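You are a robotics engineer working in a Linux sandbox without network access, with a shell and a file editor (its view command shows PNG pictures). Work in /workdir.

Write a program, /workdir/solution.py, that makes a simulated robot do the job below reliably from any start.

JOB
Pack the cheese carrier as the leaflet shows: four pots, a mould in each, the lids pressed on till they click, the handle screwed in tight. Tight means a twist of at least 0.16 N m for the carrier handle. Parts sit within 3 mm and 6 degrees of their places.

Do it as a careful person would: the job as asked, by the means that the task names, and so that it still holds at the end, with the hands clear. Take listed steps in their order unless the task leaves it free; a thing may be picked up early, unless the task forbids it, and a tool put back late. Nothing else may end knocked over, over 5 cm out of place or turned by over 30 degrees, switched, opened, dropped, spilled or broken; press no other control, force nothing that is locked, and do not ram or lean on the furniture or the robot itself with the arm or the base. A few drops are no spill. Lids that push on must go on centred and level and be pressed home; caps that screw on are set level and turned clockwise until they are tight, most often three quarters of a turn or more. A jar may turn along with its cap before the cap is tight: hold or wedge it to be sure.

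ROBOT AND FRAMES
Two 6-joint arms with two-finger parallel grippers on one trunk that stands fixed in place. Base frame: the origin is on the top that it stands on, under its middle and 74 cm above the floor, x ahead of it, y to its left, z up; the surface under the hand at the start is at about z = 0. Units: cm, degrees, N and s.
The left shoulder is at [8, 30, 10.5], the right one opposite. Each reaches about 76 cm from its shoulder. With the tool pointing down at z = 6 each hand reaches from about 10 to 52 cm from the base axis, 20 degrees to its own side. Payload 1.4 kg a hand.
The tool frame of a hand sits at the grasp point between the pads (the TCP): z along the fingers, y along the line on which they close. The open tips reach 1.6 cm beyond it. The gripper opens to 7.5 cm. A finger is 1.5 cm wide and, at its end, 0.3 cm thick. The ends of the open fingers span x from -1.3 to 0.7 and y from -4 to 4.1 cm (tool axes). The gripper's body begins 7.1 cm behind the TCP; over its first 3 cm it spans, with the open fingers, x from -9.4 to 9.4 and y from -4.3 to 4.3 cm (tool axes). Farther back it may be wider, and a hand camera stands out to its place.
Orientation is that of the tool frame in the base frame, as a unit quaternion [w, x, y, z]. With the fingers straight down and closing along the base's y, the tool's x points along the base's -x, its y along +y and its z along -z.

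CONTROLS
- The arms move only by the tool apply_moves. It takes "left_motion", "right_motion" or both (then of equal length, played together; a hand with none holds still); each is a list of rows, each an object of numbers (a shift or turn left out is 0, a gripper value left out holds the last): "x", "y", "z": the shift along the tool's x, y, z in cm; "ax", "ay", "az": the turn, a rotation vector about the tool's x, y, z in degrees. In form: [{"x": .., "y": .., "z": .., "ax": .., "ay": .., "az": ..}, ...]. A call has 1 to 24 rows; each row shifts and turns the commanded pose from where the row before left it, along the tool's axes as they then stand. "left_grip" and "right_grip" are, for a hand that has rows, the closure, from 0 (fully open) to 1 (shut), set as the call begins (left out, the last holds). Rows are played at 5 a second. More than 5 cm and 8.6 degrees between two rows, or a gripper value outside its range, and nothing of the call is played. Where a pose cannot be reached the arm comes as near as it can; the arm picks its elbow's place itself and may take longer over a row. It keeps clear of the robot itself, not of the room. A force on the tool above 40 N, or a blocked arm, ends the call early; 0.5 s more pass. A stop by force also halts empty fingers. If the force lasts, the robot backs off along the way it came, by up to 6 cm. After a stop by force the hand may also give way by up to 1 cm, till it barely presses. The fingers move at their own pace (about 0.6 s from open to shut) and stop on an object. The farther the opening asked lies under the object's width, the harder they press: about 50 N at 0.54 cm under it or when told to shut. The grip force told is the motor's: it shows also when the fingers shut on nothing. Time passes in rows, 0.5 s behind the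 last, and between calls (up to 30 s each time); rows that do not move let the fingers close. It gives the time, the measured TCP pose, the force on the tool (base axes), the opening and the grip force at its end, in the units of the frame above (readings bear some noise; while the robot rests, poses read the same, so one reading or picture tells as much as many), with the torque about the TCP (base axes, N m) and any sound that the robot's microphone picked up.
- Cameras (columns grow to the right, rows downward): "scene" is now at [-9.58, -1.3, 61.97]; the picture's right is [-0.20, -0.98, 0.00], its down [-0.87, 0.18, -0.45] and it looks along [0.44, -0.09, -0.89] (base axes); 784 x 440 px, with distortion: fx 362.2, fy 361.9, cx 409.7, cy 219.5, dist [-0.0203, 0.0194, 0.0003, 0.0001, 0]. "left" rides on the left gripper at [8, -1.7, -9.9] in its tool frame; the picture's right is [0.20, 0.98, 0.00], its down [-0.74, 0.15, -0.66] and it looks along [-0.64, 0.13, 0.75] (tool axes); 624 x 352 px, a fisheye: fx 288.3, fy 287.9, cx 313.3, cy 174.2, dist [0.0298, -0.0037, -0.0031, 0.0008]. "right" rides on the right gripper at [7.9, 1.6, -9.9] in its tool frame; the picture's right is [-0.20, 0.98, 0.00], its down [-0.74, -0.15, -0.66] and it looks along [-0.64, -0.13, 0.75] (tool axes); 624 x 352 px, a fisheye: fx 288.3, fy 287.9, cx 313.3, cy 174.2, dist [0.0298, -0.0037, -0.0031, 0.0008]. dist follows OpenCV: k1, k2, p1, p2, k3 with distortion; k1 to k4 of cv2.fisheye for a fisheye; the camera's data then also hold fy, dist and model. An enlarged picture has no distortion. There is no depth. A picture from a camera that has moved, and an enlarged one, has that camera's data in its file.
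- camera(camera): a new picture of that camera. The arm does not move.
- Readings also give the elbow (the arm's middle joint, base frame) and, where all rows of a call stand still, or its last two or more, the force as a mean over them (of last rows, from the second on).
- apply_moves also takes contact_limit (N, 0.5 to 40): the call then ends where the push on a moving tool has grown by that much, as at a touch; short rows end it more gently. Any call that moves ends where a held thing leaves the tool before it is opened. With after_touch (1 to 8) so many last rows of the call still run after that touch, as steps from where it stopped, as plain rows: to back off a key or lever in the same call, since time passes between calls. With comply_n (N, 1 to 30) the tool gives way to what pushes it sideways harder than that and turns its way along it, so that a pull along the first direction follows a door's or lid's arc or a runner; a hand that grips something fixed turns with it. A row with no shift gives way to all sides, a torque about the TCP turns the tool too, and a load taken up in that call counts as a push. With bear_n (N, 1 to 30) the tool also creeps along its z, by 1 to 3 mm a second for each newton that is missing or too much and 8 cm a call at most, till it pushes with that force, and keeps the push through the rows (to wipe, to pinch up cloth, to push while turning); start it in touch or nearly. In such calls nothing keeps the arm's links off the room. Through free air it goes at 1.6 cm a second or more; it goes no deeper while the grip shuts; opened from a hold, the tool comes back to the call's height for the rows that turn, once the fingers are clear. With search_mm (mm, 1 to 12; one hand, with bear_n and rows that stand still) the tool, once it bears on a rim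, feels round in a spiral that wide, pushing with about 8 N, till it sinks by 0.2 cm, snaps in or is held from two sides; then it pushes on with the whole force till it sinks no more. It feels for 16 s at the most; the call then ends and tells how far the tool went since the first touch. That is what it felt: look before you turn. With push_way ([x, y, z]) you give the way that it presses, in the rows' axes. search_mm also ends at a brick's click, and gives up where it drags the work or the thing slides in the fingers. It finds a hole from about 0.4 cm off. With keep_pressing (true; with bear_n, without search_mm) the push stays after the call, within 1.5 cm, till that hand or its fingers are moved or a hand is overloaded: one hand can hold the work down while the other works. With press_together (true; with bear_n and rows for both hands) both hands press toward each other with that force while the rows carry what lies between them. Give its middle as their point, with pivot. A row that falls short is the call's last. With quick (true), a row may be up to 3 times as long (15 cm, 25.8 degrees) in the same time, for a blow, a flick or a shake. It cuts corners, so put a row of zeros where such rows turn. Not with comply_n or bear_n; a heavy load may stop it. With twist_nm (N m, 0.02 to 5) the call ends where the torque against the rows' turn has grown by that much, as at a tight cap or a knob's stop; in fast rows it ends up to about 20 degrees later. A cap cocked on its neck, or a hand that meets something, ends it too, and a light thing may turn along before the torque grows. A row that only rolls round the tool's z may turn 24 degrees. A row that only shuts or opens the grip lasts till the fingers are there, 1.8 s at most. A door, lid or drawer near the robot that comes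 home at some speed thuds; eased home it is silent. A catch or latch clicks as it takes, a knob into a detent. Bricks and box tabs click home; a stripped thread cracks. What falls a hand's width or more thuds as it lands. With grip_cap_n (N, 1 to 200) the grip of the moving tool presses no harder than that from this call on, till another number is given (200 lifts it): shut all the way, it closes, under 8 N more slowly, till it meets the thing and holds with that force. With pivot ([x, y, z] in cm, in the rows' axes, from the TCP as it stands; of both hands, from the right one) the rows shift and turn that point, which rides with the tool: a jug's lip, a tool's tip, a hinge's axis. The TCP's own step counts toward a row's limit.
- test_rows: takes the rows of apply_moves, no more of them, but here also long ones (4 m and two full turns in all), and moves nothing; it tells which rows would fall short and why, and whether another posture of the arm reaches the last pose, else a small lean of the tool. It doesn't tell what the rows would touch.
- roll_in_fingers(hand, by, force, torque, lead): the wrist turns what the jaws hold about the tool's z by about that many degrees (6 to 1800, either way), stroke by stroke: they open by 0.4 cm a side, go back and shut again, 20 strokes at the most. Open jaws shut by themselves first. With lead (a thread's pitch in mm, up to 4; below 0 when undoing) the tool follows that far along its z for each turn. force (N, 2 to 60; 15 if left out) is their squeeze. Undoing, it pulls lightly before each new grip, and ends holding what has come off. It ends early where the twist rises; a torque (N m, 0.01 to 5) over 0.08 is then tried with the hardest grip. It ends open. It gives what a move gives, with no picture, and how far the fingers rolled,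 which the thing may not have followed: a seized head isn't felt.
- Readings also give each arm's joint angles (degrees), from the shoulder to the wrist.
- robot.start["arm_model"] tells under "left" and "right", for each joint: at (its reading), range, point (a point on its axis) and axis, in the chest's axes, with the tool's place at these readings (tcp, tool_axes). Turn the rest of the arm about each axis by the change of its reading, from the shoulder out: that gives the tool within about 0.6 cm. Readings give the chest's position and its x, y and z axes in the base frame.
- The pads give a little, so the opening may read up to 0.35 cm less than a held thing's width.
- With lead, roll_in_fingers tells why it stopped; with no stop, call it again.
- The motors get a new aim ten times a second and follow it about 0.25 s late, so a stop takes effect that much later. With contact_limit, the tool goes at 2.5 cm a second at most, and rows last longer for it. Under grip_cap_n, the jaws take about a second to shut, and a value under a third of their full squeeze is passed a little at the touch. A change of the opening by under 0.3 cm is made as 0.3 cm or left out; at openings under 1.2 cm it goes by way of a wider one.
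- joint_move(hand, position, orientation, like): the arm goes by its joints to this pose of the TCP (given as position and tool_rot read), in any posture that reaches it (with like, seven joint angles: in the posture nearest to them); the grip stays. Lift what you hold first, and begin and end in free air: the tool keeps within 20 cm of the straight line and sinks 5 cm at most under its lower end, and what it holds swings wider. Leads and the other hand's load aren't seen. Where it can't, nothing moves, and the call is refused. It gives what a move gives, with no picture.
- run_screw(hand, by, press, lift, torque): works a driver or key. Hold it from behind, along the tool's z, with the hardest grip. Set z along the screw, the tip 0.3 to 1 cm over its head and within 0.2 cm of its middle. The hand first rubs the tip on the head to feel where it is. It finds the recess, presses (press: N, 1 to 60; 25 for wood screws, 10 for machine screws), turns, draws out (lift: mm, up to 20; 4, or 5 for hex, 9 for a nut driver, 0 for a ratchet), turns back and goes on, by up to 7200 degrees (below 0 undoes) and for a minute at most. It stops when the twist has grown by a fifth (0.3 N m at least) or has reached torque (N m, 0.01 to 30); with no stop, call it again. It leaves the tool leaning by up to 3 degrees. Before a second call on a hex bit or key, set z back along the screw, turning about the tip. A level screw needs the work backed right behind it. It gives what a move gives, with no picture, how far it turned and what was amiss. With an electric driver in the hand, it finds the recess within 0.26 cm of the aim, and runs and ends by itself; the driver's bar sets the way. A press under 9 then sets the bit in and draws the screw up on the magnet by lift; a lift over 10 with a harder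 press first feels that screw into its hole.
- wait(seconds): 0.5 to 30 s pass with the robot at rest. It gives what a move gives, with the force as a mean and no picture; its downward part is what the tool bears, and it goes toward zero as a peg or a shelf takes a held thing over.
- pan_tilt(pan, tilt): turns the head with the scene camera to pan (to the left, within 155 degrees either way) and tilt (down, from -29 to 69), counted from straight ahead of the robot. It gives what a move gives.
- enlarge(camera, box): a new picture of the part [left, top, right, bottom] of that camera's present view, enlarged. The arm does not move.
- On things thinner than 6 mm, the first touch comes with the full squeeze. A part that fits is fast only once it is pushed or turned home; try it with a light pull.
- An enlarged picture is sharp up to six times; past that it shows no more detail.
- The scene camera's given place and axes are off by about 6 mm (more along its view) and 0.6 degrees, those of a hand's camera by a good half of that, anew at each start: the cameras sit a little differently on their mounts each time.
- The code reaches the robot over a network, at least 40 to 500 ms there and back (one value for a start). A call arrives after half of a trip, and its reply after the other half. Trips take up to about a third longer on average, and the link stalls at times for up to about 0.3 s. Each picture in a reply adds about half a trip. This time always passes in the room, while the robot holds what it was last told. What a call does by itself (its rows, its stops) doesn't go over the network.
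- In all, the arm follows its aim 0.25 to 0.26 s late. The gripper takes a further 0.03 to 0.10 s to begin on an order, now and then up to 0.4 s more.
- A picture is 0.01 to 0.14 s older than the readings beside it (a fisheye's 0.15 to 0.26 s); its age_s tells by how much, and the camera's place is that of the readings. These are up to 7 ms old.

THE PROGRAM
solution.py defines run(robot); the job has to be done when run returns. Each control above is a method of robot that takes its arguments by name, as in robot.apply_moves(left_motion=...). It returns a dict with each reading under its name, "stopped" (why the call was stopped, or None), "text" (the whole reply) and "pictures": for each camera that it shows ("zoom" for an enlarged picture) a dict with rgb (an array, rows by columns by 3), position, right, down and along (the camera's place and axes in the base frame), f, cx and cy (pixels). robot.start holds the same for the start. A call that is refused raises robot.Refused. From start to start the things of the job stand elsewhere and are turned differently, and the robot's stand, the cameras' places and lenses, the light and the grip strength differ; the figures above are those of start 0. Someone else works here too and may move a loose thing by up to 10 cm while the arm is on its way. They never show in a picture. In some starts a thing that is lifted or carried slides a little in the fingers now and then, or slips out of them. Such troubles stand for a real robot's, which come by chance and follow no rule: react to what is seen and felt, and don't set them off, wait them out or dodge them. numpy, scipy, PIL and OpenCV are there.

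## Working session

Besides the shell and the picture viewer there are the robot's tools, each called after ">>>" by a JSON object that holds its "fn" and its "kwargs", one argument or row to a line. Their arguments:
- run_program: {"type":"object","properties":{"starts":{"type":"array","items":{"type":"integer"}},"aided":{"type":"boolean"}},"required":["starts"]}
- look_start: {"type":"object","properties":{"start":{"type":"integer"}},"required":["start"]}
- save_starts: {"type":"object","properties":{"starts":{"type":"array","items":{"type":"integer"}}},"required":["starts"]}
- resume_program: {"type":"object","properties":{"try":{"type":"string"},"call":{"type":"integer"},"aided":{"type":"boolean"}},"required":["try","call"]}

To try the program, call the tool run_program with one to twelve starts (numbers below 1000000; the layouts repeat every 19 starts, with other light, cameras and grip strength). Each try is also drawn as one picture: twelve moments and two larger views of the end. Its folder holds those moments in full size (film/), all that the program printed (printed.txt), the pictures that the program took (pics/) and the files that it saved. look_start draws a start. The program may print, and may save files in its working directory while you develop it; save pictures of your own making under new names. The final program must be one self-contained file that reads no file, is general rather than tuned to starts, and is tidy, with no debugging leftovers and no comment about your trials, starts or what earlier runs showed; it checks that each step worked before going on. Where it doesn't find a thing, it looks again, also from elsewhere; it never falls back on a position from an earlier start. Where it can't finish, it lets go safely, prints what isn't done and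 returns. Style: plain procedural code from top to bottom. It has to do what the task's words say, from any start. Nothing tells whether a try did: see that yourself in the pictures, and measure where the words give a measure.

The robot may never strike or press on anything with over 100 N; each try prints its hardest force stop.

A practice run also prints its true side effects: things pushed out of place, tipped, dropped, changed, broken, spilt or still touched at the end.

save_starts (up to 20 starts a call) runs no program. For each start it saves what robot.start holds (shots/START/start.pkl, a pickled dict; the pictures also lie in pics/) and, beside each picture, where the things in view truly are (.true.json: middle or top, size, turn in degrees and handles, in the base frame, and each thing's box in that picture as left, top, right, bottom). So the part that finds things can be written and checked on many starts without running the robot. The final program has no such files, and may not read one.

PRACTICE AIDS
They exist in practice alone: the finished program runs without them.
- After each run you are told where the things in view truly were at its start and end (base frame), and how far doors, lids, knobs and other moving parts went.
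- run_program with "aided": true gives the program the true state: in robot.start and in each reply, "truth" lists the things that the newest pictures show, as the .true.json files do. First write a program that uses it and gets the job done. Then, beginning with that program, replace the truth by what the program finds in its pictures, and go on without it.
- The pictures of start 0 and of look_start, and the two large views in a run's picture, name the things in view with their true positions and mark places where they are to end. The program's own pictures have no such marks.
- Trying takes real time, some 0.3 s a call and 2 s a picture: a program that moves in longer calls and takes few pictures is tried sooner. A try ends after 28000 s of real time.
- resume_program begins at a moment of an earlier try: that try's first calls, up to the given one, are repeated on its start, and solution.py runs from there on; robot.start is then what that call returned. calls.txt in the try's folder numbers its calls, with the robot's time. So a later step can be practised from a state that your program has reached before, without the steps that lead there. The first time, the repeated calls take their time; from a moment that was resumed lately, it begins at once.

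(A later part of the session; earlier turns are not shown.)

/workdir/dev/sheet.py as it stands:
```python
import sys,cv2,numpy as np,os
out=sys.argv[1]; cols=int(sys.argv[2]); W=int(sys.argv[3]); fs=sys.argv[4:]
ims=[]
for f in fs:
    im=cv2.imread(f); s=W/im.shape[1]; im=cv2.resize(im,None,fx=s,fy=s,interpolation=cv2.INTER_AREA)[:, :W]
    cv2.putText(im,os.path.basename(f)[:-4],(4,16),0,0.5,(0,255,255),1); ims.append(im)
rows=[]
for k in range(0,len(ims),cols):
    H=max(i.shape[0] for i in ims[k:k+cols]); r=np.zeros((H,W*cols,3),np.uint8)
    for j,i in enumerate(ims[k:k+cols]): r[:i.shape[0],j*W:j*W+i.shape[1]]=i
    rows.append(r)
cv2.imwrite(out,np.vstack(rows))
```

View /tmp/a.png

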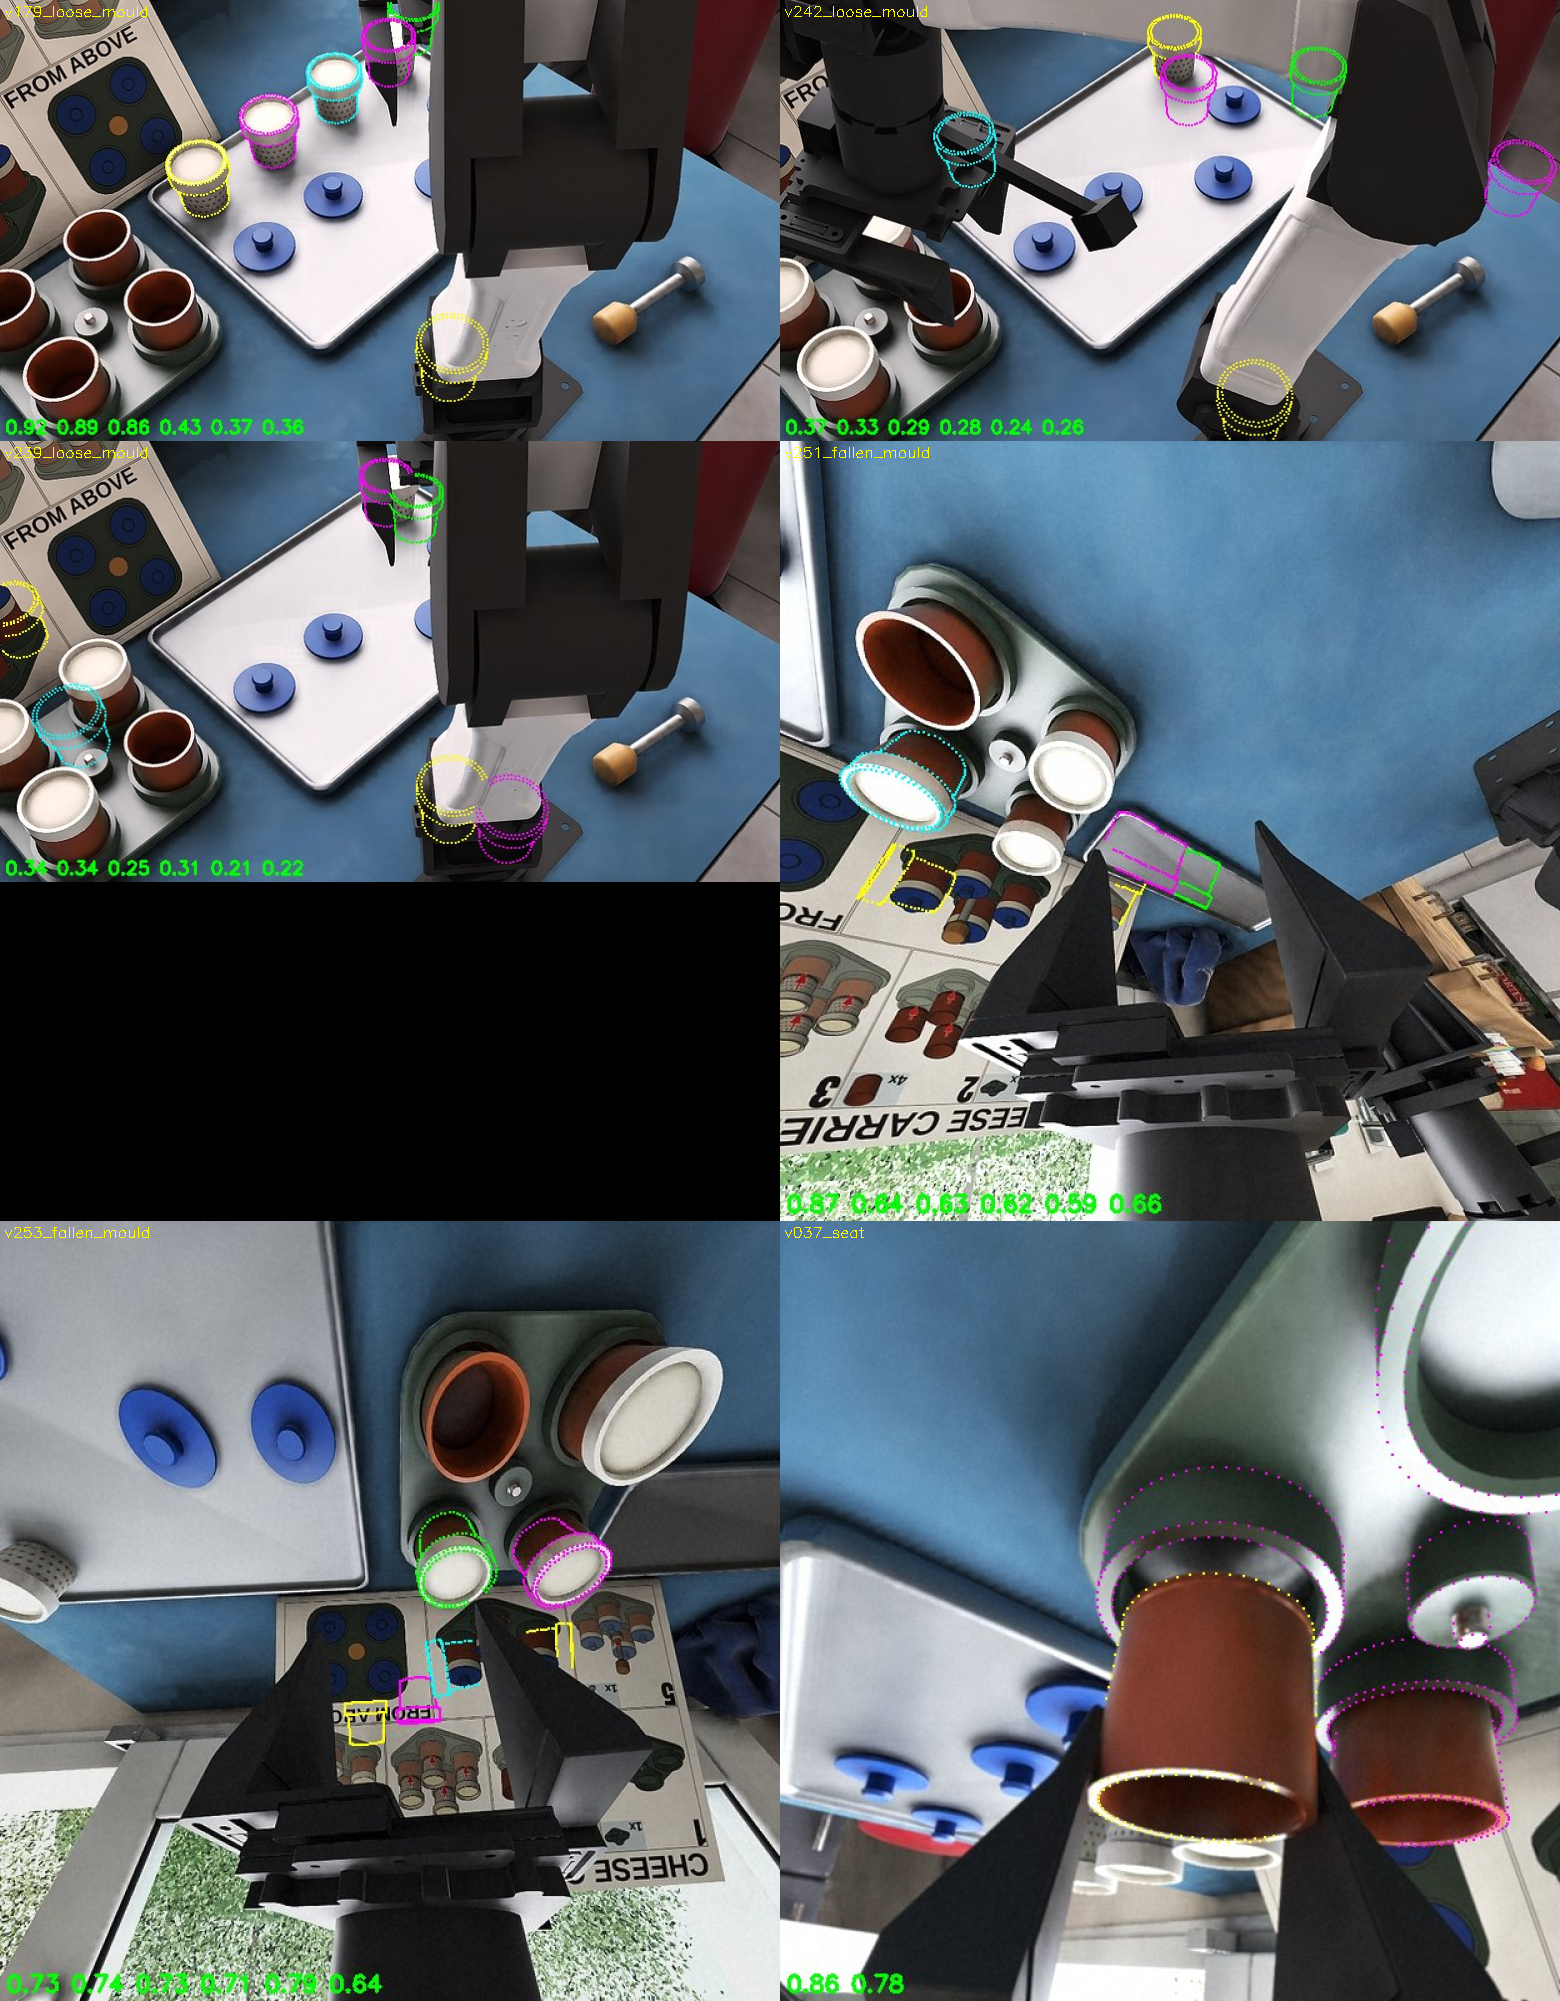

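```bash
cd /workdir; sed -n 120,258p runs/012_start21/printed.txt | grep -E "seat error|mouth|hover|contact_limit=10|PLAN| seat " | cut -c1-230; sed -n 9,42p runs/012_start32/printed.txt | cut -c1-250
```

```text
    v75 seat [ 29.46 -19.96   5.54] [ 0.02 -0.02  1.  ] fit 0.84/114; [ 33.75 -16.15   0.83] [-0. -0.  1.] fit 0.80/420
    v78 seat [ 29.25 -20.54   4.82] [0. 0. 1.] fit 0.86/116; [ 33.8  -16.16   0.97] [0. 0. 1.] fit 0.78/446
    hover error [-0.09 -0.07  0.03] [0.18 0.06]
    mouth error [ 0.02  0.03 -0.05]
#80 t=98.9 w=223  left_motion=4 contact_limit=10 -> [29.23, -20.43, 7.77] F [0.5, 0.2, 4.2] T [0.03, 0.02, -0.03] w 5.19 30.4  
    seat error [-0.14  0.04  1.32]
    v84 seat [ 29.37 -20.55   4.87] [-0.    0.01  1.  ] fit 0.87/116; [ 33.86 -16.08   0.86] [-0. -0.  1.] fit 0.80/454
    hover error [-0.02 -0.16  0.18] [-0.18  0.37]
    mouth error [ 0.06  0.01 -0.31]
#89 t=106.4 w=239  left_motion=3 contact_limit=10 -> [29.3, -20.3, 7.65] F [0.2, 0.1, 3.3] T [0.0, 0.03, -0.02] w 5.19 30.1  
    seat error [-0.04  0.14  1.34]
    v93 seat [ 29.27 -20.42   4.5 ] [-0.  0.  1.] fit 0.85/117; [ 33.76 -15.98   0.77] [-0. -0.  1.] fit 0.77/452
    hover error [-0.01 -0.15 -0.12] [-0.25  0.24]
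    mouth error [ 0.07  0.08 -0.01]
#98 t=114.2 w=257  left_motion=4 contact_limit=10 -> [29.12, -20.41, 7.63] F [0.0, 2.4, 4.6] T [0.0, 0.02, 0.0] w 5.19 30.0  
    seat error [-0.15 -0.03  1.33]
    PLAN pot 3 [39.27  6.61  0.82] 30 -35.1 -65.15
    v116 seat [ 29.22 -19.96   5.72] [ 0.01 -0.01  1.  ] fit 0.87/115; [ 33.73 -16.13   0.83] [-0. -0.  1.] fit 0.80/441
    v119 seat [ 29.23 -20.49   4.68] [ 0.01 -0.01  1.  ] fit 0.87/114; [ 33.77 -16.25   1.05] [0. 0. 1.] fit 0.79/420
    hover error [-0.09  0.09 -0.19] [ 0.41 -0.3 ]
    mouth error [-0.03  0.03 -0.03]
#123 t=146.0 w=319  left_motion=4 contact_limit=10 -> [29.17, -20.3, 7.54] F [1.0, -0.1, 5.5] T [0.02, -0.02, -0.02] w 5.17 30.3  
    seat error [-0.12  0.11  1.17]
    v127 seat [ 29.33 -20.61   4.92] [-0.    0.01  1.  ] fit 0.86/113; [ 33.74 -16.13   0.82] [-0. -0.  1.] fit 0.78/450
    hover error [ 0.05 -0.17  0.25] [-0.19  0.54]
    mouth error [-0.04 -0.01 -0.02]
#131 t=153.2 w=336  left_motion=4 contact_limit=10 -> [29.26, -20.23, 6.3] F [1.4, -0.9, 1.4] T [0.04, 0.07, -0.02] w 5.17 30.6 STOP stopped in row 4 (left hand): the force on the tool changed by as much as was asked; the commande
    seat error [0.01 0.07 0.12]
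    PLAN pot 0 [37.53 15.33  0.81] 25 -24.94 -52.43
    v143 seat [ 37.96 -11.32   5.67] [-0.   -0.02  1.  ] fit 0.89/114; [ 33.93 -16.04   0.56] [-0. -0.  1.] fit 0.81/540
    v145 seat [ 38.19 -11.81   4.48] [ 0.01 -0.    1.  ] fit 0.89/113; [ 34.08 -15.94   0.68] [0. 0. 1.] fit 0.79/509
    hover error [-0.29 -0.24 -0.06] [ 0.4  -0.24]
    v148 seat [ 38.47 -11.62   4.57] [ 0.01 -0.    1.  ] fit 0.89/112; [ 34.2  -15.97   0.82] [0. 0. 1.] fit 0.80/506
    hover error [-0.13 -0.03 -0.1 ] [ 0.36 -0.23]
    mouth error [-0.07 -0.01  0.02]
#150 t=176.6 w=384  left_motion=4 contact_limit=10 -> [38.59, -11.5, 6.47] F [0.6, -0.8, -0.1] T [0.04, 0.01, 0.01] w 5.17 28.4  
    seat error [-0.13  0.17  0.23]
    PLAN pot 1 [36.7  22.26  0.79] 15 -14.15 -44.29
#8 t=14.4 w=29  left_motion=5 left_grip=0.07 -> [36.67, 22.2, 8.54] F [0.2, -0.5, 0.0] T [0.03, 0.0, 0.04] w 7.0 0.1  
    v9 sight [37.04 22.21  1.11] [-0.02 -0.    1.  ] fit 0.94/162
    level [-0.06  1.11 -0.01] skew [ 2.37  0.39 -0.07] q [ 14.   5. 108.  51.  90.  -0.] at [37.04 22.21  1.11]
#10 t=16.6 w=34  left_motion=4 contact_limit=12 -> [36.8, 22.1, 5.53] F [-0.1, 0.4, -0.3] T [0.0, 0.0, 0.02] w 7.0 0.1  
#11 t=17.4 w=36  left_motion=1 -> [36.69, 22.25, 5.24] F [-1.1, 0.0, -0.1] T [-0.03, 0.0, -0.02] w 7.0 0.1  
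#12 t=18.2 w=37  left_motion=1 -> [36.72, 22.22, 5.31] F [-0.2, 0.3, -0.8] T [0.01, -0.02, -0.01] w 7.0 0.0  
    grasp error [-0.1  -0.01 -0.08] [0.92 0.04 4.11]
#13 t=19.6 w=39  left_motion=1 left_grip=1.0 grip_cap_n=35 -> [36.75, 22.19, 5.29] F [-0.5, -0.5, 0.4] T [0.01, -0.03, -0.01] w 5.16 30.2  
#14 t=22.9 w=46  left_motion=11 -> [36.73, 7.55, 8.38] F [2.0, -1.5, -0.1] T [-0.05, -0.01, -0.03] w 0.0 26.6 STOP stopped in row 8 (left hand): the held thing left the tool; the commanded pose is now the measured one 
Trouble: the pot slipped out of the fingers
SAVED trouble 14
#15 t=23.9 w=48  left_motion=1 left_grip=0.77 grip_cap_n=200 -> [36.69, 7.49, 8.35] F [0.4, 0.3, -0.8] T [0.01, 0.0, 0.04] w 1.69 0.1  
#16 t=25.3 w=50  left_motion=4 -> [36.41, 7.7, 11.64] F [-1.4, 0.8, -1.0] T [0.03, -0.01, 0.02] w 1.69 0.1  
#17 t=28.9 w=54  left_motion=15 left_grip=0.0 -> [21.15, 42.81, 16.96] F [0.7, -0.5, -0.5] T [-0.04, 0.01, 0.0] w 7.5 0.1  
    v19 loose_pot [36.73 31.61  0.13] [-0.02 -0.01  1.  ] fit 0.93/165; [37.96 12.27 -0.08] [ 0. -0.  1.] fit 0.96/143; [36.03 39.6   0.81] [-0.01 -0.    1.  ] fit 0.89/165; [35.85 47.93  0.79] [ 0.01 -0.    1.  ] fit 0.66/166; [32.44 45.25  0.38] [ 
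    v19 fallen_pot [35.65 39.35  1.22] [ 0. -0.  1.] fit 0.93/166; [36.09 31.23  0.87] [-0.01 -0.    1.  ] fit 0.93/165; [37.48 12.13  0.46] [0.01 0.01 1.  ] fit 0.98/143; [32.42 45.43  4.97] [ 0.04 -0.07  1.  ] fit 0.68/166; [39.82 42.58  5.88] [-0.
#20 t=37.9 w=71  left_motion=13 left_grip=0.0 -> [35.5, 13.56, 12.4] F [-2.7, 2.8, -1.5] T [-0.02, -0.05, -0.01] w 7.5 0.0  
    tips [ 0.01 -0.23 -0.06] 0.87
    v21 nocarrier [32.85  2.21  0.45] [-0.    0.01  1.  ] fit 0.34/560
Trouble: the carrier is no longer where it was seen
SAVED trouble 21
#22 t=39.6 w=78  left_motion=1 left_grip=0.0 grip_cap_n=200 -> [35.56, 13.53, 12.41] F [-1.1, 1.1, -0.2] T [-0.04, -0.03, 0.03] w 7.5 0.1  
#23 t=41.0 w=79  left_motion=4 -> [35.45, 13.54, 16.07] F [-2.2, 1.6, -2.2] T [-0.02, 0.0, -0.05] w 7.5 0.1  
#24 t=43.9 w=83  left_motion=11 left_grip=0.0 -> [19.92, 37.86, 16.73] F [-0.2, -0.8, 0.7] T [0.0, -0.02, 0.0] w 7.5 0.1  
#25 t=46.5 w=87  right_motion=10 right_grip=0.0 -> [19.74, -38.03, 16.71] F [-0.4, 0.1, -0.3] T [-0.01, 0.02, -0.01] w 7.5 0.0  
    v27 carrier [24.17  3.55 -0.08] [ 0.   -0.01  1.  ] fit 0.92/750
    head offset -0.44 0.92
#28 t=54.7 w=101  left_motion=13 left_grip=0.0 -> [35.54, 13.42, 9.49] F [-0.5, 0.4, -0.2] T [0.01, -0.02, 0.0] w 7.5 0.1  
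    tips [ 0.06 -0.23 -0.09] 0.89
    v29 loose_pot [38.13 11.16  0.44] [0.01 0.   1.  ] fit 0.96/162
    level [ 0.1  -0.73  0.01] skew [ 1.78  0.83 -0.06] q [29. 22. 85. 70. 90.  0.] at [38.13 11.16  0.44]
    PLAN pot 1 [38.25 11.18  0.47] 15 -30.26 -54.26
#30 t=56.7 w=107  left_motion=5 left_grip=0.07 -> [38.11, 11.2, 7.69] F [-0.2, 0.4, 0.3] T [0.04, 0.0, -0.01] w 7.0 0.1  
```

```bash
cd /workdir; sed -n 382,398p runs/012_start32/printed.txt | cut -c1-350; sed -n 429,471p runs/012_start32/printed.txt | cut -c1-350; echo; sed -n 9,41p runs/012_start38/printed.txt | cut -c1-250;  sed -n 474,524p runs/012_start38/printed.txt | cut -c1-300
```

```text
    CHECK lid [-0.09 -0.07  0.07] [-0.05  0.98]
SAVED lid 219
#220 t=306.0 w=633  right_motion=17 right_grip=0.0 -> [28.36, -27.76, 7.59] F [-0.2, 0.0, 0.3] T [-0.03, 0.05, -0.02] w 7.48 0.1  
    v221 loose_lid 
    v221 inspect [ 31.08 -27.66   0.87] [0.01 0.01 1.  ] fit 0.88/151
Trouble: the lid is no longer where it was seen
SAVED trouble 221
#222 t=307.3 w=638  right_motion=1 right_grip=0.0 grip_cap_n=200 -> [28.36, -27.77, 7.59] F [-0.5, -1.2, 0.5] T [-0.02, -0.03, 0.04] w 7.48 0.0  
#223 t=308.7 w=640  right_motion=4 -> [28.39, -27.77, 10.81] F [0.2, 1.0, 0.2] T [-0.07, 0.01, 0.0] w 7.48 0.1  
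#224 t=310.9 w=643  right_motion=8 right_grip=0.0 -> [21.27, -42.9, 17.02] F [0.1, 1.4, -1.6] T [-0.01, -0.02, -0.02] w 7.48 0.1  
    v226 loose_lid [ 31.1  -35.26   1.05] [-0.    0.01  1.  ] fit 0.82/152; [ 31.95 -27.44  -0.09] [-0.02  0.01  1.  ] fit 0.83/154; [ 49.1  -10.99   0.4 ] [-0.01  0.    1.  ] fit 0.32/150; [ 12.49 -26.94   0.31] [ 0.01 -0.02  1.  ] fit 0.33/167; [13.31  0.24  0.4 ] [0.01 0.   1.  ] fit 0.19/90; [48.81 -5.86  0.42] [-0.02 -0.01  1.  ] fit 0.27/151
#227 t=315.3 w=650  right_motion=11 right_grip=0.0 -> [29.48, -27.84, 7.58] F [-0.7, 0.3, -0.2] T [-0.02, 0.02, 0.01] w 7.48 0.1  
    v228 loose_lid [ 31.08 -27.67   0.84] [0.01 0.02 1.  ] fit 0.91/154
    level [ 0.87 -0.64  0.03] skew [ 1.44 -1.42 -2.26] q [  4.   1. 115.  62.  88.   0.] at [ 31.08 -27.67   0.84]
    PLAN lid 1 [ 31.15 -27.56   0.86] 15 5.53 52.79
#229 t=317.9 w=655  right_motion=8 right_grip=0.54 -> [30.96, -27.43, 5.65] F [0.4, -0.2, 0.5] T [0.04, 0.01, 0.02] w 3.48 0.1  
    v230 sight [ 31.28 -27.54   0.86] [-0.  0.  1.] fit 0.88/145
    CHECK lid [ 0.06 -0.01  0.15] [-0.57  0.96]
SAVED lid 247
#248 t=344.4 w=723  right_motion=16 right_grip=0.0 -> [28.74, -34.47, 7.72] F [0.6, 0.1, 0.1] T [-0.05, 0.0, -0.03] w 7.42 0.1  
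    v249 loose_lid 
    v249 inspect [ 31.18 -36.22   0.81] [0.01 0.03 1.  ] fit 0.83/152
Trouble: the lid is no longer where it was seen
SAVED trouble 249
#250 t=345.6 w=728  right_motion=1 right_grip=0.0 grip_cap_n=200 -> [28.73, -34.46, 7.72] F [0.7, 0.5, 0.1] T [0.0, -0.02, 0.0] w 7.42 0.1  
#251 t=347.0 w=729  right_motion=4 -> [28.64, -34.58, 10.92] F [0.7, 0.5, -1.1] T [-0.01, -0.02, -0.02] w 7.42 0.0  
#252 t=348.8 w=732  right_motion=6 right_grip=0.0 -> [21.43, -42.85, 16.93] F [-0.4, 0.2, -0.7] T [-0.03, -0.04, -0.01] w 7.42 0.0  
    v254 loose_lid [ 31.16 -35.31   0.96] [-0.    0.01  1.  ] fit 0.82/151; [13.77  1.33  0.41] [-0. -0.  1.] fit 0.24/84; [ 49.16 -11.01   0.4 ] [-0.01  0.    1.  ] fit 0.33/149; [ 12.25 -26.7    0.43] [-0.01 -0.01  1.  ] fit 0.30/167; [49.   -5.85  0.42] [-0.02 -0.01  1.  ] fit 0.27/152; [ 16.8  -23.49   0.42] [ 0.   -0.01  1.  ] fit 0.24/167
#255 t=352.8 w=738  right_motion=9 right_grip=0.0 -> [28.59, -34.83, 7.95] F [0.6, 0.6, 1.8] T [0.04, 0.01, -0.01] w 7.42 0.0  
    v256 loose_lid 
    v256 inspect [ 31.11 -36.21   0.83] [0.02 0.02 1.  ] fit 0.84/148
Trouble: the lid is no longer where it was seen
SAVED trouble 256
#257 t=354.2 w=742  right_motion=1 right_grip=0.0 grip_cap_n=200 -> [28.57, -34.88, 7.95] F [0.2, 0.5, -0.4] T [-0.03, 0.01, 0.0] w 7.42 0.1  
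#258 t=355.6 w=744  right_motion=4 -> [28.64, -34.91, 11.23] F [-0.2, -0.8, -1.3] T [-0.01, 0.01, 0.03] w 7.42 0.0  
#259 t=357.4 w=746  right_motion=6 right_grip=0.0 -> [21.39, -43.0, 16.97] F [0.9, 0.1, -0.8] T [-0.01, -0.03, -0.05] w 7.42 0.0  
    v261 loose_lid [ 31.36 -35.46   0.68] [-0.01  0.01  1.  ] fit 0.82/151; [ 49.13 -11.01   0.4 ] [-0.01  0.    1.  ] fit 0.33/150; [13.31  0.43  0.39] [0.02 0.01 1.  ] fit 0.23/86; [50.11 -5.02  0.41] [-0.  0.  1.] fit 0.29/149; [ 12.44 -26.94   0.36] [ 0.   -0.01  1.  ] fit 0.30/167
#262 t=361.6 w=753  right_motion=10 right_grip=0.0 -> [23.32, -20.03, 17.2] F [-0.2, -0.2, -0.2] T [-0.02, 0.01, -0.02] w 7.42 0.0  
    v264 loose_lid [49.02 -5.73  0.42] [-0.03 -0.01  1.  ] fit 0.34/151; [ 49.15 -11.02   0.4 ] [-0.01  0.    1.  ] fit 0.32/149; [ 16.04 -28.75   0.38] [ 0.01 -0.    1.  ] fit 0.23/167
#265 t=367.9 w=762  right_motion=21 right_grip=0.0 -> [6.22, -50.04, 17.03] F [0.3, 0.7, -1.2] T [-0.04, -0.02, 0.03] w 7.42 0.1  
    v267 loose_lid [ 31.55 -35.61   0.4 ] [-0.01  0.01  1.  ] fit 0.83/153; [13.29  0.26  0.39] [0.02 0.   1.  ] fit 0.28/88; [ 49.16 -11.05   0.4 ] [-0.01  0.01  1.  ] fit 0.34/149; [48.8  -5.82  0.42] [-0.01 -0.01  1.  ] fit 0.30/151; [ 12.01 -27.3    0.43] [ 0.   -0.01  1.  ] fit 0.27/167; [ 16.75 -23.48   0.44] [-0.01 -0.01  1.  ] fit 0.23/167
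#268 t=375.0 w=771  right_motion=24 right_grip=0.0 -> [16.68, -13.1, 17.16] F [-0.4, 0.1, -0.5] T [0.02, 0.01, -0.01] w 7.42 0.0  
#269 t=376.0 w=772  right_motion=2 right_grip=0.0 -> [16.22, -12.79, 17.09] F [-0.5, -0.2, 0.0] T [-0.01, 0.01, -0.01] w 7.42 0.0  
    v271 loose_lid [ 31.64 -35.68   0.27] [-0.01  0.01  1.  ] fit 0.82/153; [48.96 -5.83  0.42] [-0.02 -0.    1.  ] fit 0.34/150; [ 17.07 -24.26   0.38] [ 0. -0.  1.] fit 0.27/167; [ 16.85 -28.76   0.4 ] [0.02 0.   1.  ] fit 0.25/166; [ 13.4  -26.61   0.33] [-0.   -0.01  1.  ] fit 0.24/167
#272 t=379.2 w=777  right_motion=5 right_grip=0.0 -> [24.92, -6.81, 17.02] F [-1.3, 0.0, -0.2] T [0.03, 0.0, 0.01] w 7.42 0.1  
    v273 loose_lid 
    v273 fallen_lid [48.18  8.47  7.1 ] [ 0.87 -0.34  0.36] fit 0.62/112; [48.02  4.48  5.55] [ 0.02 -0.44  0.9 ] fit 0.63/96; [ 47.34 -10.54   2.9 ] [ 0.27 -0.47 -0.84] fit 0.63/81; [47.85 -4.73  3.09] [ 0.94 -0.33  0.02] fit 0.94/41; [46.04 -5.59  3.01] [-0.43 -0.9   0.04] fit 0.38/94
#274 t=387.9 w=794  right_motion=13 right_grip=0.0 -> [45.06, -11.9, 8.97] F [-2.1, 1.3, 6.7] T [-0.15, -0.82, 0.0] w 7.41 0.1  
    v275 loose_lid [ 52.64 -11.9   -1.35] [-0.08 -0.    1.  ] fit 0.60/151; [ 60.82 -10.76   1.14] [-0.14 -0.03  0.99] fit 0.54/144; [49.75 -5.54  1.26] [ 0.05 -0.06  1.  ] fit 0.54/93; [60.28 -2.29  0.57] [-0.05  0.02  1.  ] fit 0.49/139
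    v275 inspect [ 51.04 -12.15   1.74] [ 0.26 -0.39 -0.88] fit 0.71/77
Trouble: the lid is no longer where it was seen
SAVED trouble 275
#276 t=389.4 w=799  right_motion=1 right_grip=0.0 grip_cap_n=200 -> [45.06, -11.91, 8.97] F [-2.4, 1.2, 5.5] T [-0.14, -0.62, 0.04] w 7.41 0.1  
#277 t=390.8 w=802  right_motion=4 -> [45.41, -12.35, 11.33] F [-0.8, 0.3, -0.2] T [-0.02, -0.05, -0.02] w 7.42 0.2  
#278 t=392.4 w=804  right_motion=5 right_grip=0.0 -> [47.75, -13.1, 9.98] F [-5.6, 1.2, 8.7] T [-0.23, -1.2, -0.14] w 7.4 0.1  
    v279 loose_lid [ 61.61 -13.54   0.41] [-0.1  -0.02  0.99] fit 0.56/146; [ 52.08 -15.    -0.12] [ 0.04 -0.09  1.  ] fit 0.55/149; [58.53 -5.54  0.78] [-0.09  0.03  1.  ] fit 0.56/121; [50.6  -8.16 -0.39] [ 0.04 -0.    1.  ] fit 0.53/146; [64.19 -2.6   0.53] [ 0.01 -0.01  1.  ] fit 0.27/112
    v279 inspect [ 53.17 -14.61  -0.38] [ 0.29 -0.25 -0.92] fit 0.90/70
    RIGHTING lid [ 53.17 -14.61  -0.38] [ 0.29 -0.25 -0.92] -40.7 10 [ 38.95 -35.96   3.6 ] [ 0.85 -0.15 -0.5 ] -10.25 [ 0.72 -0.13 -0.68]
#280 t=396.1 w=811  right_motion=12 right_grip=0.05 -> [45.34, -8.89, 12.1] F [-1.1, 2.1, 2.9] T [0.08, -0.34, 0.13] w 7.1 0.1 STOP stopped in row 12 (right hand): the force on the tool passed its limit at 46 N (the readings are from after the stop); the commanded pose is now the measured one {'stops so far': '1, the hardest at 46 N'}
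Trouble: a move was cut short (stopped in row 12 (right hand): the force on the tool passed its limit at 46 N (the readings are from after the stop); the commanded pose is now the measured one)

    PLAN pot 1 [35.5  14.93  0.89] 25 -27.06 -54.41
#8 t=15.2 w=31  left_motion=6 left_grip=0.07 -> [35.29, 14.95, 8.3] F [-0.1, 0.4, 1.1] T [-0.01, 0.04, 0.03] w 6.99 0.1  
    v9 sight [35.6  14.55  0.42] [0.   0.02 1.  ] fit 0.94/162
    level [ 1.   -0.21 -0.02] skew [-2.69  3.43  0.41] q [ 26.   3. 112.  44.  87.  -1.] at [35.6  14.55  0.42]
#10 t=17.9 w=35  left_motion=5 contact_limit=12 -> [35.66, 14.7, 4.82] F [1.3, -2.1, 1.1] T [0.05, 0.01, 0.03] w 6.99 0.1  
#11 t=18.9 w=37  left_motion=1 -> [35.57, 14.72, 4.71] F [-0.3, 0.3, 0.0] T [0.01, -0.03, 0.01] w 6.99 0.0  
    grasp error [ 0.05 -0.03  0.03] [ 1.76 -0.02  3.92]
#12 t=20.9 w=41  left_motion=1 left_grip=1.0 grip_cap_n=35 -> [35.54, 14.69, 4.69] F [0.3, -0.5, 1.5] T [0.02, 0.06, 0.01] w 5.28 30.4  
#13 t=24.7 w=48  left_motion=15 -> [34.86, -10.52, 8.39] F [0.4, -0.1, -0.4] T [0.02, 0.06, -0.03] w 5.28 30.0  
    level [-0.05 -0.47 -0.02] skew [-3.01  3.74  0.54] q [53. 44. 54. 62. 86. -0.] at [33.4  -5.26  0.01]
    v14 seat [ 34.68 -10.32   4.17] [ 0.02 -0.03  1.  ] fit 0.90/112; [33.47 -5.27 -0.01] [-0. -0.  1.] fit 0.45/325
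    below off [0.09 0.28 0.25] 0.95
#15 t=26.7 w=55  left_motion=2 -> [37.63, -9.92, 8.78] F [2.3, -3.7, 1.1] T [0.04, 0.02, 0.0] w 5.28 30.0  
#16 t=27.6 w=57  left_motion=1 -> [37.56, -9.89, 8.28] F [-0.1, 0.6, -0.7] T [0.01, 0.01, -0.01] w 5.28 30.1  
    v17 nocarrier [33.46 -5.24  0.06] [-0.02 -0.02  1.  ] fit 0.36/302
Trouble: the carrier is no longer where it was seen
SAVED trouble 17
#18 t=32.4 w=69  left_motion=15 -> [36.02, 14.75, 7.8] F [1.4, -0.7, 0.0] T [0.03, 0.05, 0.04] w 5.28 29.9  
    v19 held [35.84 14.76  3.57] [0.01 0.   1.  ] fit 0.93/110
#20 t=33.9 w=76  left_motion=1 -> [35.81, 14.65, 6.14] F [0.5, 0.9, 0.3] T [0.0, 0.05, 0.0] w 5.28 30.6  
#21 t=35.2 w=79  left_motion=3 -> [35.8, 14.65, 6.14] F [0.3, 0.4, 0.1] T [0.02, -0.01, -0.01] w 5.28 29.6  
    mean force [ 0.13  0.08 -0.42]
#22 t=37.0 w=82  left_motion=5 contact_limit=7 -> [35.77, 14.59, 4.62] F [-0.3, -0.9, 3.9] T [0.07, 0.08, -0.01] w 5.28 30.2  
#23 t=38.3 w=85  left_motion=3 -> [35.78, 14.59, 4.62] F [-0.1, -0.1, 3.8] T [0.1, 0.09, -0.01] w 5.28 29.4  
    mean force [-0.23  0.36  3.45]
    put down error [ 0.01 -0.07 -0.02]
#24 t=39.7 w=88  left_motion=1 left_grip=0.07 grip_cap_n=200 -> [35.77, 14.6, 4.26] F [-0.3, 0.1, 0.5] T [0.0, 0.05, 0.0] w 6.96 0.0  
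#25 t=41.2 w=90  left_motion=4 -> [35.17, 14.85, 7.33] F [-0.2, 0.6, -0.4] T [-0.01, -0.04, 0.0] w 6.96 0.0  
#26 t=44.6 w=95  left_motion=13 left_grip=0.0 -> [21.25, 33.93, 17.01] F [-0.3, -0.3, -0.6] T [0.01, 0.03, 0.03] w 7.48 0.0  
#27 t=47.4 w=99  right_motion=10 right_grip=0.0 -> [19.81, -38.01, 16.87] F [0.1, 0.4, 0.6] T [-0.01, -0.01, -0.02] w 7.51 0.1  
    v29 carrier [31.27 -6.02 -0.02] [ 0.01 -0.01  1.  ] fit 0.94/750
    head offset -0.53 0.94
#30 t=55.7 w=113  left_motion=11 left_grip=0.0 -> [33.54, 15.81, 9.24] F [-1.1, 0.7, -0.6] T [-0.03, 0.0, 0.02] w 7.48 0.1  
SAVED lid 274
#275 t=418.6 w=862  right_motion=14 right_grip=0.0 -> [21.48, -42.35, 7.7] F [0.3, 0.9, 0.2] T [0.01, -0.02, 0.02] w 7.42 0.0  
    v276 loose_handle [ 21.47 -40.99   2.18] [ 0.77 -0.64  0.03] fit 0.83/133; [ 20.2  -49.89   1.56] [ 0.98  0.18 -0.01] fit 0.41/98; [ 37.83 -46.02   1.95] [-0.99 -0.14  0.05] fit 0.40/88
    RIGHTING handle [ 21.47 -40.99   2.18] [ 0.77 -0.64  0.03] -39.89 -15 [ 40.02 -45.5    0.71] [0. 0. 1.] -24.49 [ 0.87 -0.4  -0.28]
#277 t=422.1 w=871  right_motion=8 right_grip=0.4 -> [28.76, -47.18, 6.19] F [0.3, -1.2, -0.4] T [0.02, 0.02, 0.04] w 4.52 0.0  
    v278 sight [ 21.07 -41.42   2.71] [ 0.77 -0.64  0.02] fit 0.84/129
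#279 t=424.7 w=876  right_motion=4 contact_limit=12 -> [28.37, -47.32, 3.83] F [2.8, -1.8, 3.9] T [-0.03, 0.03, 0.0] w 4.52 0.0  
#280 t=425.7 w=878  right_motion=1 -> [28.37, -47.32, 3.8] F [1.3, 0.3, 3.1] T [-0.09, 0.0, 0.01] w 4.52 0.0  
#281 t=426.6 w=879  right_motion=1 -> [28.4, -47.33, 3.77] F [0.5, 2.0, 7.5] T [-0.16, 0.05, 0.07] w 4.52 0.0  
    grasp error [0.04 0.13 0.28] [ 8.83 -0.12  3.44]
#282 t=428.5 w=883  right_motion=1 right_grip=1.0 grip_cap_n=35 -> [28.33, -47.54, 3.63] F [2.0, -0.4, 5.6] T [-0.04, 0.01, 0.0] w 2.84 29.7  
#283 t=432.9 w=892  right_motion=18 -> [39.03, -45.03, 12.06] F [0.8, 0.5, 0.0] T [0.03, 0.03, 0.03] w 2.84 29.4  
    v284 held [ 39.65 -45.32   2.48] [ 0.03 -0.01  1.  ] fit 0.86/105
#285 t=434.4 w=897  right_motion=1 -> [39.12, -45.08, 11.67] F [-0.8, 0.3, -0.2] T [0.02, 0.09, 0.07] w 2.84 29.7  
#286 t=435.7 w=899  right_motion=3 -> [39.12, -45.08, 11.67] F [-0.5, 0.7, -0.4] T [0.01, 0.02, 0.01] w 2.84 29.0  
    mean force [-0.08  0.13 -0.42]
#287 t=437.5 w=902  right_motion=5 contact_limit=7 -> [39.14, -45.23, 9.72] F [-0.2, 0.1, 0.5] T [0.01, 0.04, 0.02] w 2.84 28.8  
#288 t=438.8 w=904  right_motion=3 -> [39.15, -45.22, 9.7] F [0.1, -0.6, 0.0] T [-0.04, 0.03, -0.02] w 2.84 29.4  
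    mean force [ 0.12  0.26 -0.06]
#289 t=439.8 w=906  right_motion=1 contact_limit=7 -> [39.08, -45.07, 9.48] F [-0.3, -0.1, -0.4] T [0.01, -0.03, 0.02] w 2.84 29.3  
#290 t=441.1 w=908  right_motion=3 -> [39.08, -45.07, 9.48] F [-0.5, 0.2, -0.7] T [0.01, -0.04, -0.01] w 2.84 29.5  
    mean force [-0.24  0.1  -0.98]
#291 t=442.1 w=910  right_motion=1 contact_limit=7 -> [39.25, -45.27, 9.28] F [-0.2, 0.7, 0.5] T [0.03, 0.03, 0.02] w 2.84 29.7  
#292 t=443.4 w=912  right_motion=3 -> [39.24, -45.27, 9.28] F [0.3, -0.4, -1.1] T [-0.01, 0.01, 0.0] w 2.84 29.4  
    mean force [ 0.21  0.24 -0.37]
#293 t=444.5 w=914  right_motion=2 contact_limit=7 -> [39.47, -45.27, 9.17] F [-0.4, 0.0, 2.4] T [0.0, 0.05, 0.03] w 2.84 29.1  
#294 t=445.9 w=917  right_motion=3 -> [39.47, -45.27, 9.17] F [-0.9, 0.3, 0.6] T [-0.04, 0.09, 0.01] w 2.84 29.3  
    mean force [-0.15 -0.37  1.1 ]
#295 t=447.2 w=919  right_motion=3 contact_limit=7 -> [39.57, -45.44, 9.1] F [-0.4, -0.2, 2.9] T [-0.02, 0.07, 0.0] w 2.84 29.4  
#296 t=448.5 w=921  right_motion=3 -> [39.61, -45.39, 9.12] F [-0.1, 0.1, 3.0] T [0.03, 0.05, 0.0] w 2.84 29.8  
    mean force [-0.35  0.08  2.73]
    put down error [ 0.46 -0.24 -1.15]
#297 t=449.7 w=923  right_motion=1 right_grip=0.39 grip_cap_n=200 -> [39.36, -45.26, 8.53] F [-0.2, 0.6, 0.2] T [0.0, -0.01, -0.01] w 4.52 0.1  
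#298 t=451.0 w=925  right_motion=3 -> [37.63, -44.42, 9.97] F [-0.4, 0.0, -1.1] T [-0.03, -0.02, 0.0] w 4.52 0.0  
SAVED handle 298
#299 t=454.2 w=928  right_motion=12 right_grip=0.0 -> [37.69, -44.31, 14.81] F [-3.2, 1.0, -1.3] T [0.01, -0.05, 0.01] w 7.51 0.1  
    v300 loose_handle [ 40.05 -44.5    0.75] [ 0.84 -0.54 -0.01] fit 0.30/131; [ 36.13 -50.86   1.59] [0.98 0.22 0.01] fit 0.21/141
    v300 inspect [ 40.61 -44.94   0.73] [0.01 0.03 1.  ] fit 0.75/138
    v300 fallen_handle [ 39.91 -44.23  10.53] [ 0.56 -0.27 -0.78] fit 0.71/72; [ 47.63 -45.78  14.76] [-0.54 -0.02 -0.84] fit 0.28/129; [ 40.37 -36.23   5.52] [-0.11 -0.91  0.39] fit 0.27/139; [ 37.53 -54.15   9.81] [ 0.41  0.86 -0.29] fit 0.20/111; [ 32.84 -48.7    5.24] [0.95 0.3  0.08] fit 0.23/1
Trouble: the handle is no longer where it was seen
SAVED trouble 300
#301 t=457.2 w=935  right_motion=1 right_grip=0.0 grip_cap_n=200 -> [37.74, -44.34, 14.86] F [-1.2, 1.0, -0.9] T [-0.01, 0.0, -0.01] w 7.51 0.0  
#302 t=458.8 w=937  right_motion=4 -> [37.6, -44.24, 18.56] F [-0.5, -0.1, -0.3] T [-0.01, 0.01, -0.01] w 7.51 0.0  
#303 t=460.9 w=939  right_motion=7 right_grip=0.0 -> [21.51, -43.18, 16.99] F [0.5, 0.5, -0.5] T [0.01, 0.0, -0.02] w 7.51 0.0  
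    v305 loose_handle [ 38.91 -44.13  -0.25] [ 0.01 -0.01  1.  ] fit 0.93/147; [ 29.35 -15.74   1.86] [-0.13  0.99 -0.01] fit 0.34/85; [ 49.22 -26.97   1.98] [ 0.28  0.96 -0.02] fit 0.32/137; [51.7  -9.1   1.82] [-0.17 -0.99  0.01] fit 0.24/148
#306 t=466.0 w=947  right_motion=8 right_grip=0.0 -> [36.48, -43.02, 13.95] F [1.7, 0.1, 0.9] T [0.02, 0.01, 0.03] w 7.51 0.0  
    v307 loose_handle [ 40.62 -44.74   0.72] [0.01 0.03 1.  ] fit 0.76/146
    level [ 1.54 -0.65 -0.05] skew [-3.19 -1.61 -1.8 ] q [-25.  17.  81.  76.  86.   1.] at [ 40.62 -44.74   0.72]
    PLAN handle 4 [ 40.77 -44.38   0.73] 15 -22.47 95.59
#308 t=468.3 w=953  right_motion=3 right_grip=0.4 -> [40.61, -44.4, 13.68] F [0.7, -0.6, -0.5] T [0.03, 0.01, 0.0] w 4.49 0.1  
    v309 sight [ 40.67 -44.9    0.51] [0.01 0.01 1.  ] fit 0.67/136
```

```bash
cd /workdir/runs/; python ../dev/sheet.py /tmp/a.png 3 520 012_start32/v221_inspect.jpg 012_start32/v228_loose_lid.jpg 012_start32/v021_nocarrier.jpg 012_start38/v014_seat.jpg 012_start38/v017_nocarrier.jpg 012_start38/v300_inspect.jpg 012_start32/v019_loose_pot.jpg 012_start38/v029_carrier.jpg 012_start38/v002_carrier.jpg; sed -n 1,8p 012_start38/printed.txt | cut -c1-250; sed -n 45,75p 012_start38/printed.txt | cut -c1-250
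```

```text
    v2 carrier [31.59 -6.02 -0.52] [ 0.01 -0.01  1.  ] fit 0.95/750
    head offset -0.52 0.94
#3 t=7.4 w=14  left_motion=7 left_grip=0.0 -> [25.63, 34.01, 16.83] F [0.1, -0.1, -0.2] T [0.01, 0.0, 0.02] w 7.51 0.0  
    v5 loose_pot [34.34 21.62  0.79] [ 0.01 -0.    1.  ] fit 0.92/165; [35.67 28.66  0.32] [ 0.01 -0.02  1.  ] fit 0.91/166; [33.35 13.31  0.96] [ 0.01 -0.    1.  ] fit 0.88/165; [32.3  26.19  0.4 ] [0.03 0.04 1.  ] fit 0.39/165; [46.91 -5.97  0.36] 
#6 t=12.4 w=23  left_motion=10 left_grip=0.0 -> [31.23, 14.68, 9.59] F [-2.3, 2.8, -1.4] T [-0.01, -0.03, -0.01] w 7.51 0.1  
    tips [ 0.2  -0.01  0.26] 0.87
    v7 loose_pot [35.18 23.13  0.55] [0.07 0.01 1.  ] fit 0.96/163; [34.91 14.83  0.62] [0.07 0.01 1.  ] fit 0.96/155; [33.2  27.67  0.18] [0.01 0.01 1.  ] fit 0.37/103; [38.57 25.68  0.22] [-0.01 -0.03  1.  ] fit 0.22/163
    level [ 0.63 -3.83 -0.  ] skew [-2.95  2.53 -0.01] q [31. 15. 94. 71. 90. -0.] at [34.91 14.83  0.62]
    PLAN pot 1 [35.82 14.64  1.02] 25 -27.25 -54.44
#32 t=58.6 w=120  left_motion=7 left_grip=0.07 -> [35.75, 14.78, 8.3] F [1.0, -0.6, 0.8] T [-0.02, 0.0, 0.0] w 6.96 0.1  
    v33 sight [35.86 14.47  0.48] [-0.    0.02  1.  ] fit 0.94/162
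    level [ 0.89  0.24 -0.  ] skew [-2.67  3.15  0.82] q [ 26.   4. 110.  45.  86.  -1.] at [35.86 14.47  0.48]
#34 t=61.2 w=125  left_motion=5 contact_limit=12 -> [35.91, 14.58, 5.02] F [-0.4, -0.7, 0.1] T [0.03, 0.01, -0.01] w 6.96 0.1  
#35 t=62.2 w=127  left_motion=1 -> [35.57, 14.69, 4.58] F [0.9, 0.7, 0.8] T [-0.05, 0.0, 0.01] w 6.96 0.0  
#36 t=63.1 w=128  left_motion=1 -> [35.57, 14.72, 4.61] F [-1.3, 1.5, -0.8] T [0.0, 0.0, 0.02] w 6.96 0.0  
    grasp error [-0.14  0.07 -0.13] [ 1.48 -0.01  3.87]
#37 t=64.5 w=129  left_motion=1 left_grip=1.0 grip_cap_n=35 -> [35.67, 14.65, 4.7] F [0.2, 0.6, 1.0] T [0.04, 0.01, -0.04] w 5.28 34.1  
#38 t=68.2 w=135  left_motion=15 -> [35.18, -10.41, 8.43] F [1.0, -1.4, 0.2] T [-0.01, 0.0, -0.01] w 5.28 33.9  
    level [-1.66  1.14  0.02] skew [-3.35  1.39  0.06] q [53. 44. 52. 63. 86. -0.] at [33.41 -5.08  0.26]
    v39 seat [ 34.98 -10.48   4.2 ] [0.05 0.   1.  ] fit 0.87/113; [33.25 -5.32  0.15] [-0. -0.  1.] fit 0.45/323
    below off [ 0.2  -0.02 -0.2 ] 0.83
#40 t=70.2 w=142  left_motion=2 -> [37.2, -10.1, 8.49] F [1.2, -2.2, 0.0] T [0.0, 0.04, 0.0] w 5.28 33.7  
#41 t=71.2 w=144  left_motion=1 -> [37.6, -10.11, 8.1] F [-3.1, 3.2, -1.5] T [-0.05, 0.05, 0.02] w 5.28 33.6  
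    level [0.21 0.29 0.01] skew [-3.01  1.31  0.02] q [51. 45. 52. 60. 88. -3.] at [33.51 -5.41 -0.06]
    v42 seat [ 37.64 -10.13   3.9 ] [-0.    0.01  1.  ] fit 0.85/116; [33.47 -5.38 -0.02] [0. 0. 1.] fit 0.50/299
    below off [ 0.04 -0.01 -0.04] 0.66
    hover error [-0.04 -0.14  0.16] [-0.04  0.32]
#43 t=72.9 w=149  left_motion=1 -> [37.8, -9.92, 7.3] F [-2.9, 3.0, -1.6] T [0.0, 0.01, 0.02] w 5.28 33.8  
#44 t=73.8 w=151  left_motion=1 -> [37.61, -9.98, 7.37] F [0.3, 0.3, -0.3] T [-0.05, -0.02, -0.01] w 5.28 34.2  
    mouth error [-0.04  0.01 -0.07]
#45 t=75.4 w=155  left_motion=4 contact_limit=10 -> [37.54, -9.87, 5.84] F [1.5, -0.7, 2.4] T [0.02, 0.05, 0.01] w 5.28 33.7  
    seat error [-0.11  0.12  0.4 ]
#46 t=76.5 w=156  left_motion=1 left_grip=0.07 grip_cap_n=200 -> [37.58, -9.85, 5.82] F [-1.0, 0.3, 0.0] T [0.01, 0.02, 0.02] w 6.96 0.2  
#47 t=78.0 w=158  left_motion=4 -> [37.25, -9.44, 8.76] F [0.3, 0.8, -0.9] T [-0.02, -0.05, -0.01] w 6.96 0.1  
    level [ 1.74 -1.42 -0.05] skew [-2.52  3.29  0.96] q [51. 43. 54. 60. 88. -3.] at [33.34 -5.55  0.01]
    v48 check [37.72 -9.87  1.49] [0.   0.01 1.  ] fit 0.97/129; [33.56 -5.29  0.04] [0. 0. 1.] fit 0.63/325
    CHECK pot [-0.01  0.    0.05] [0.21 0.49]
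SAVED pot 48
#49 t=82.6 w=166  left_motion=15 left_grip=0.0 -> [33.93, 23.81, 9.91] F [1.5, 0.1, 0.2] T [0.01, -0.01, 0.05] w 7.48 0.1  
```

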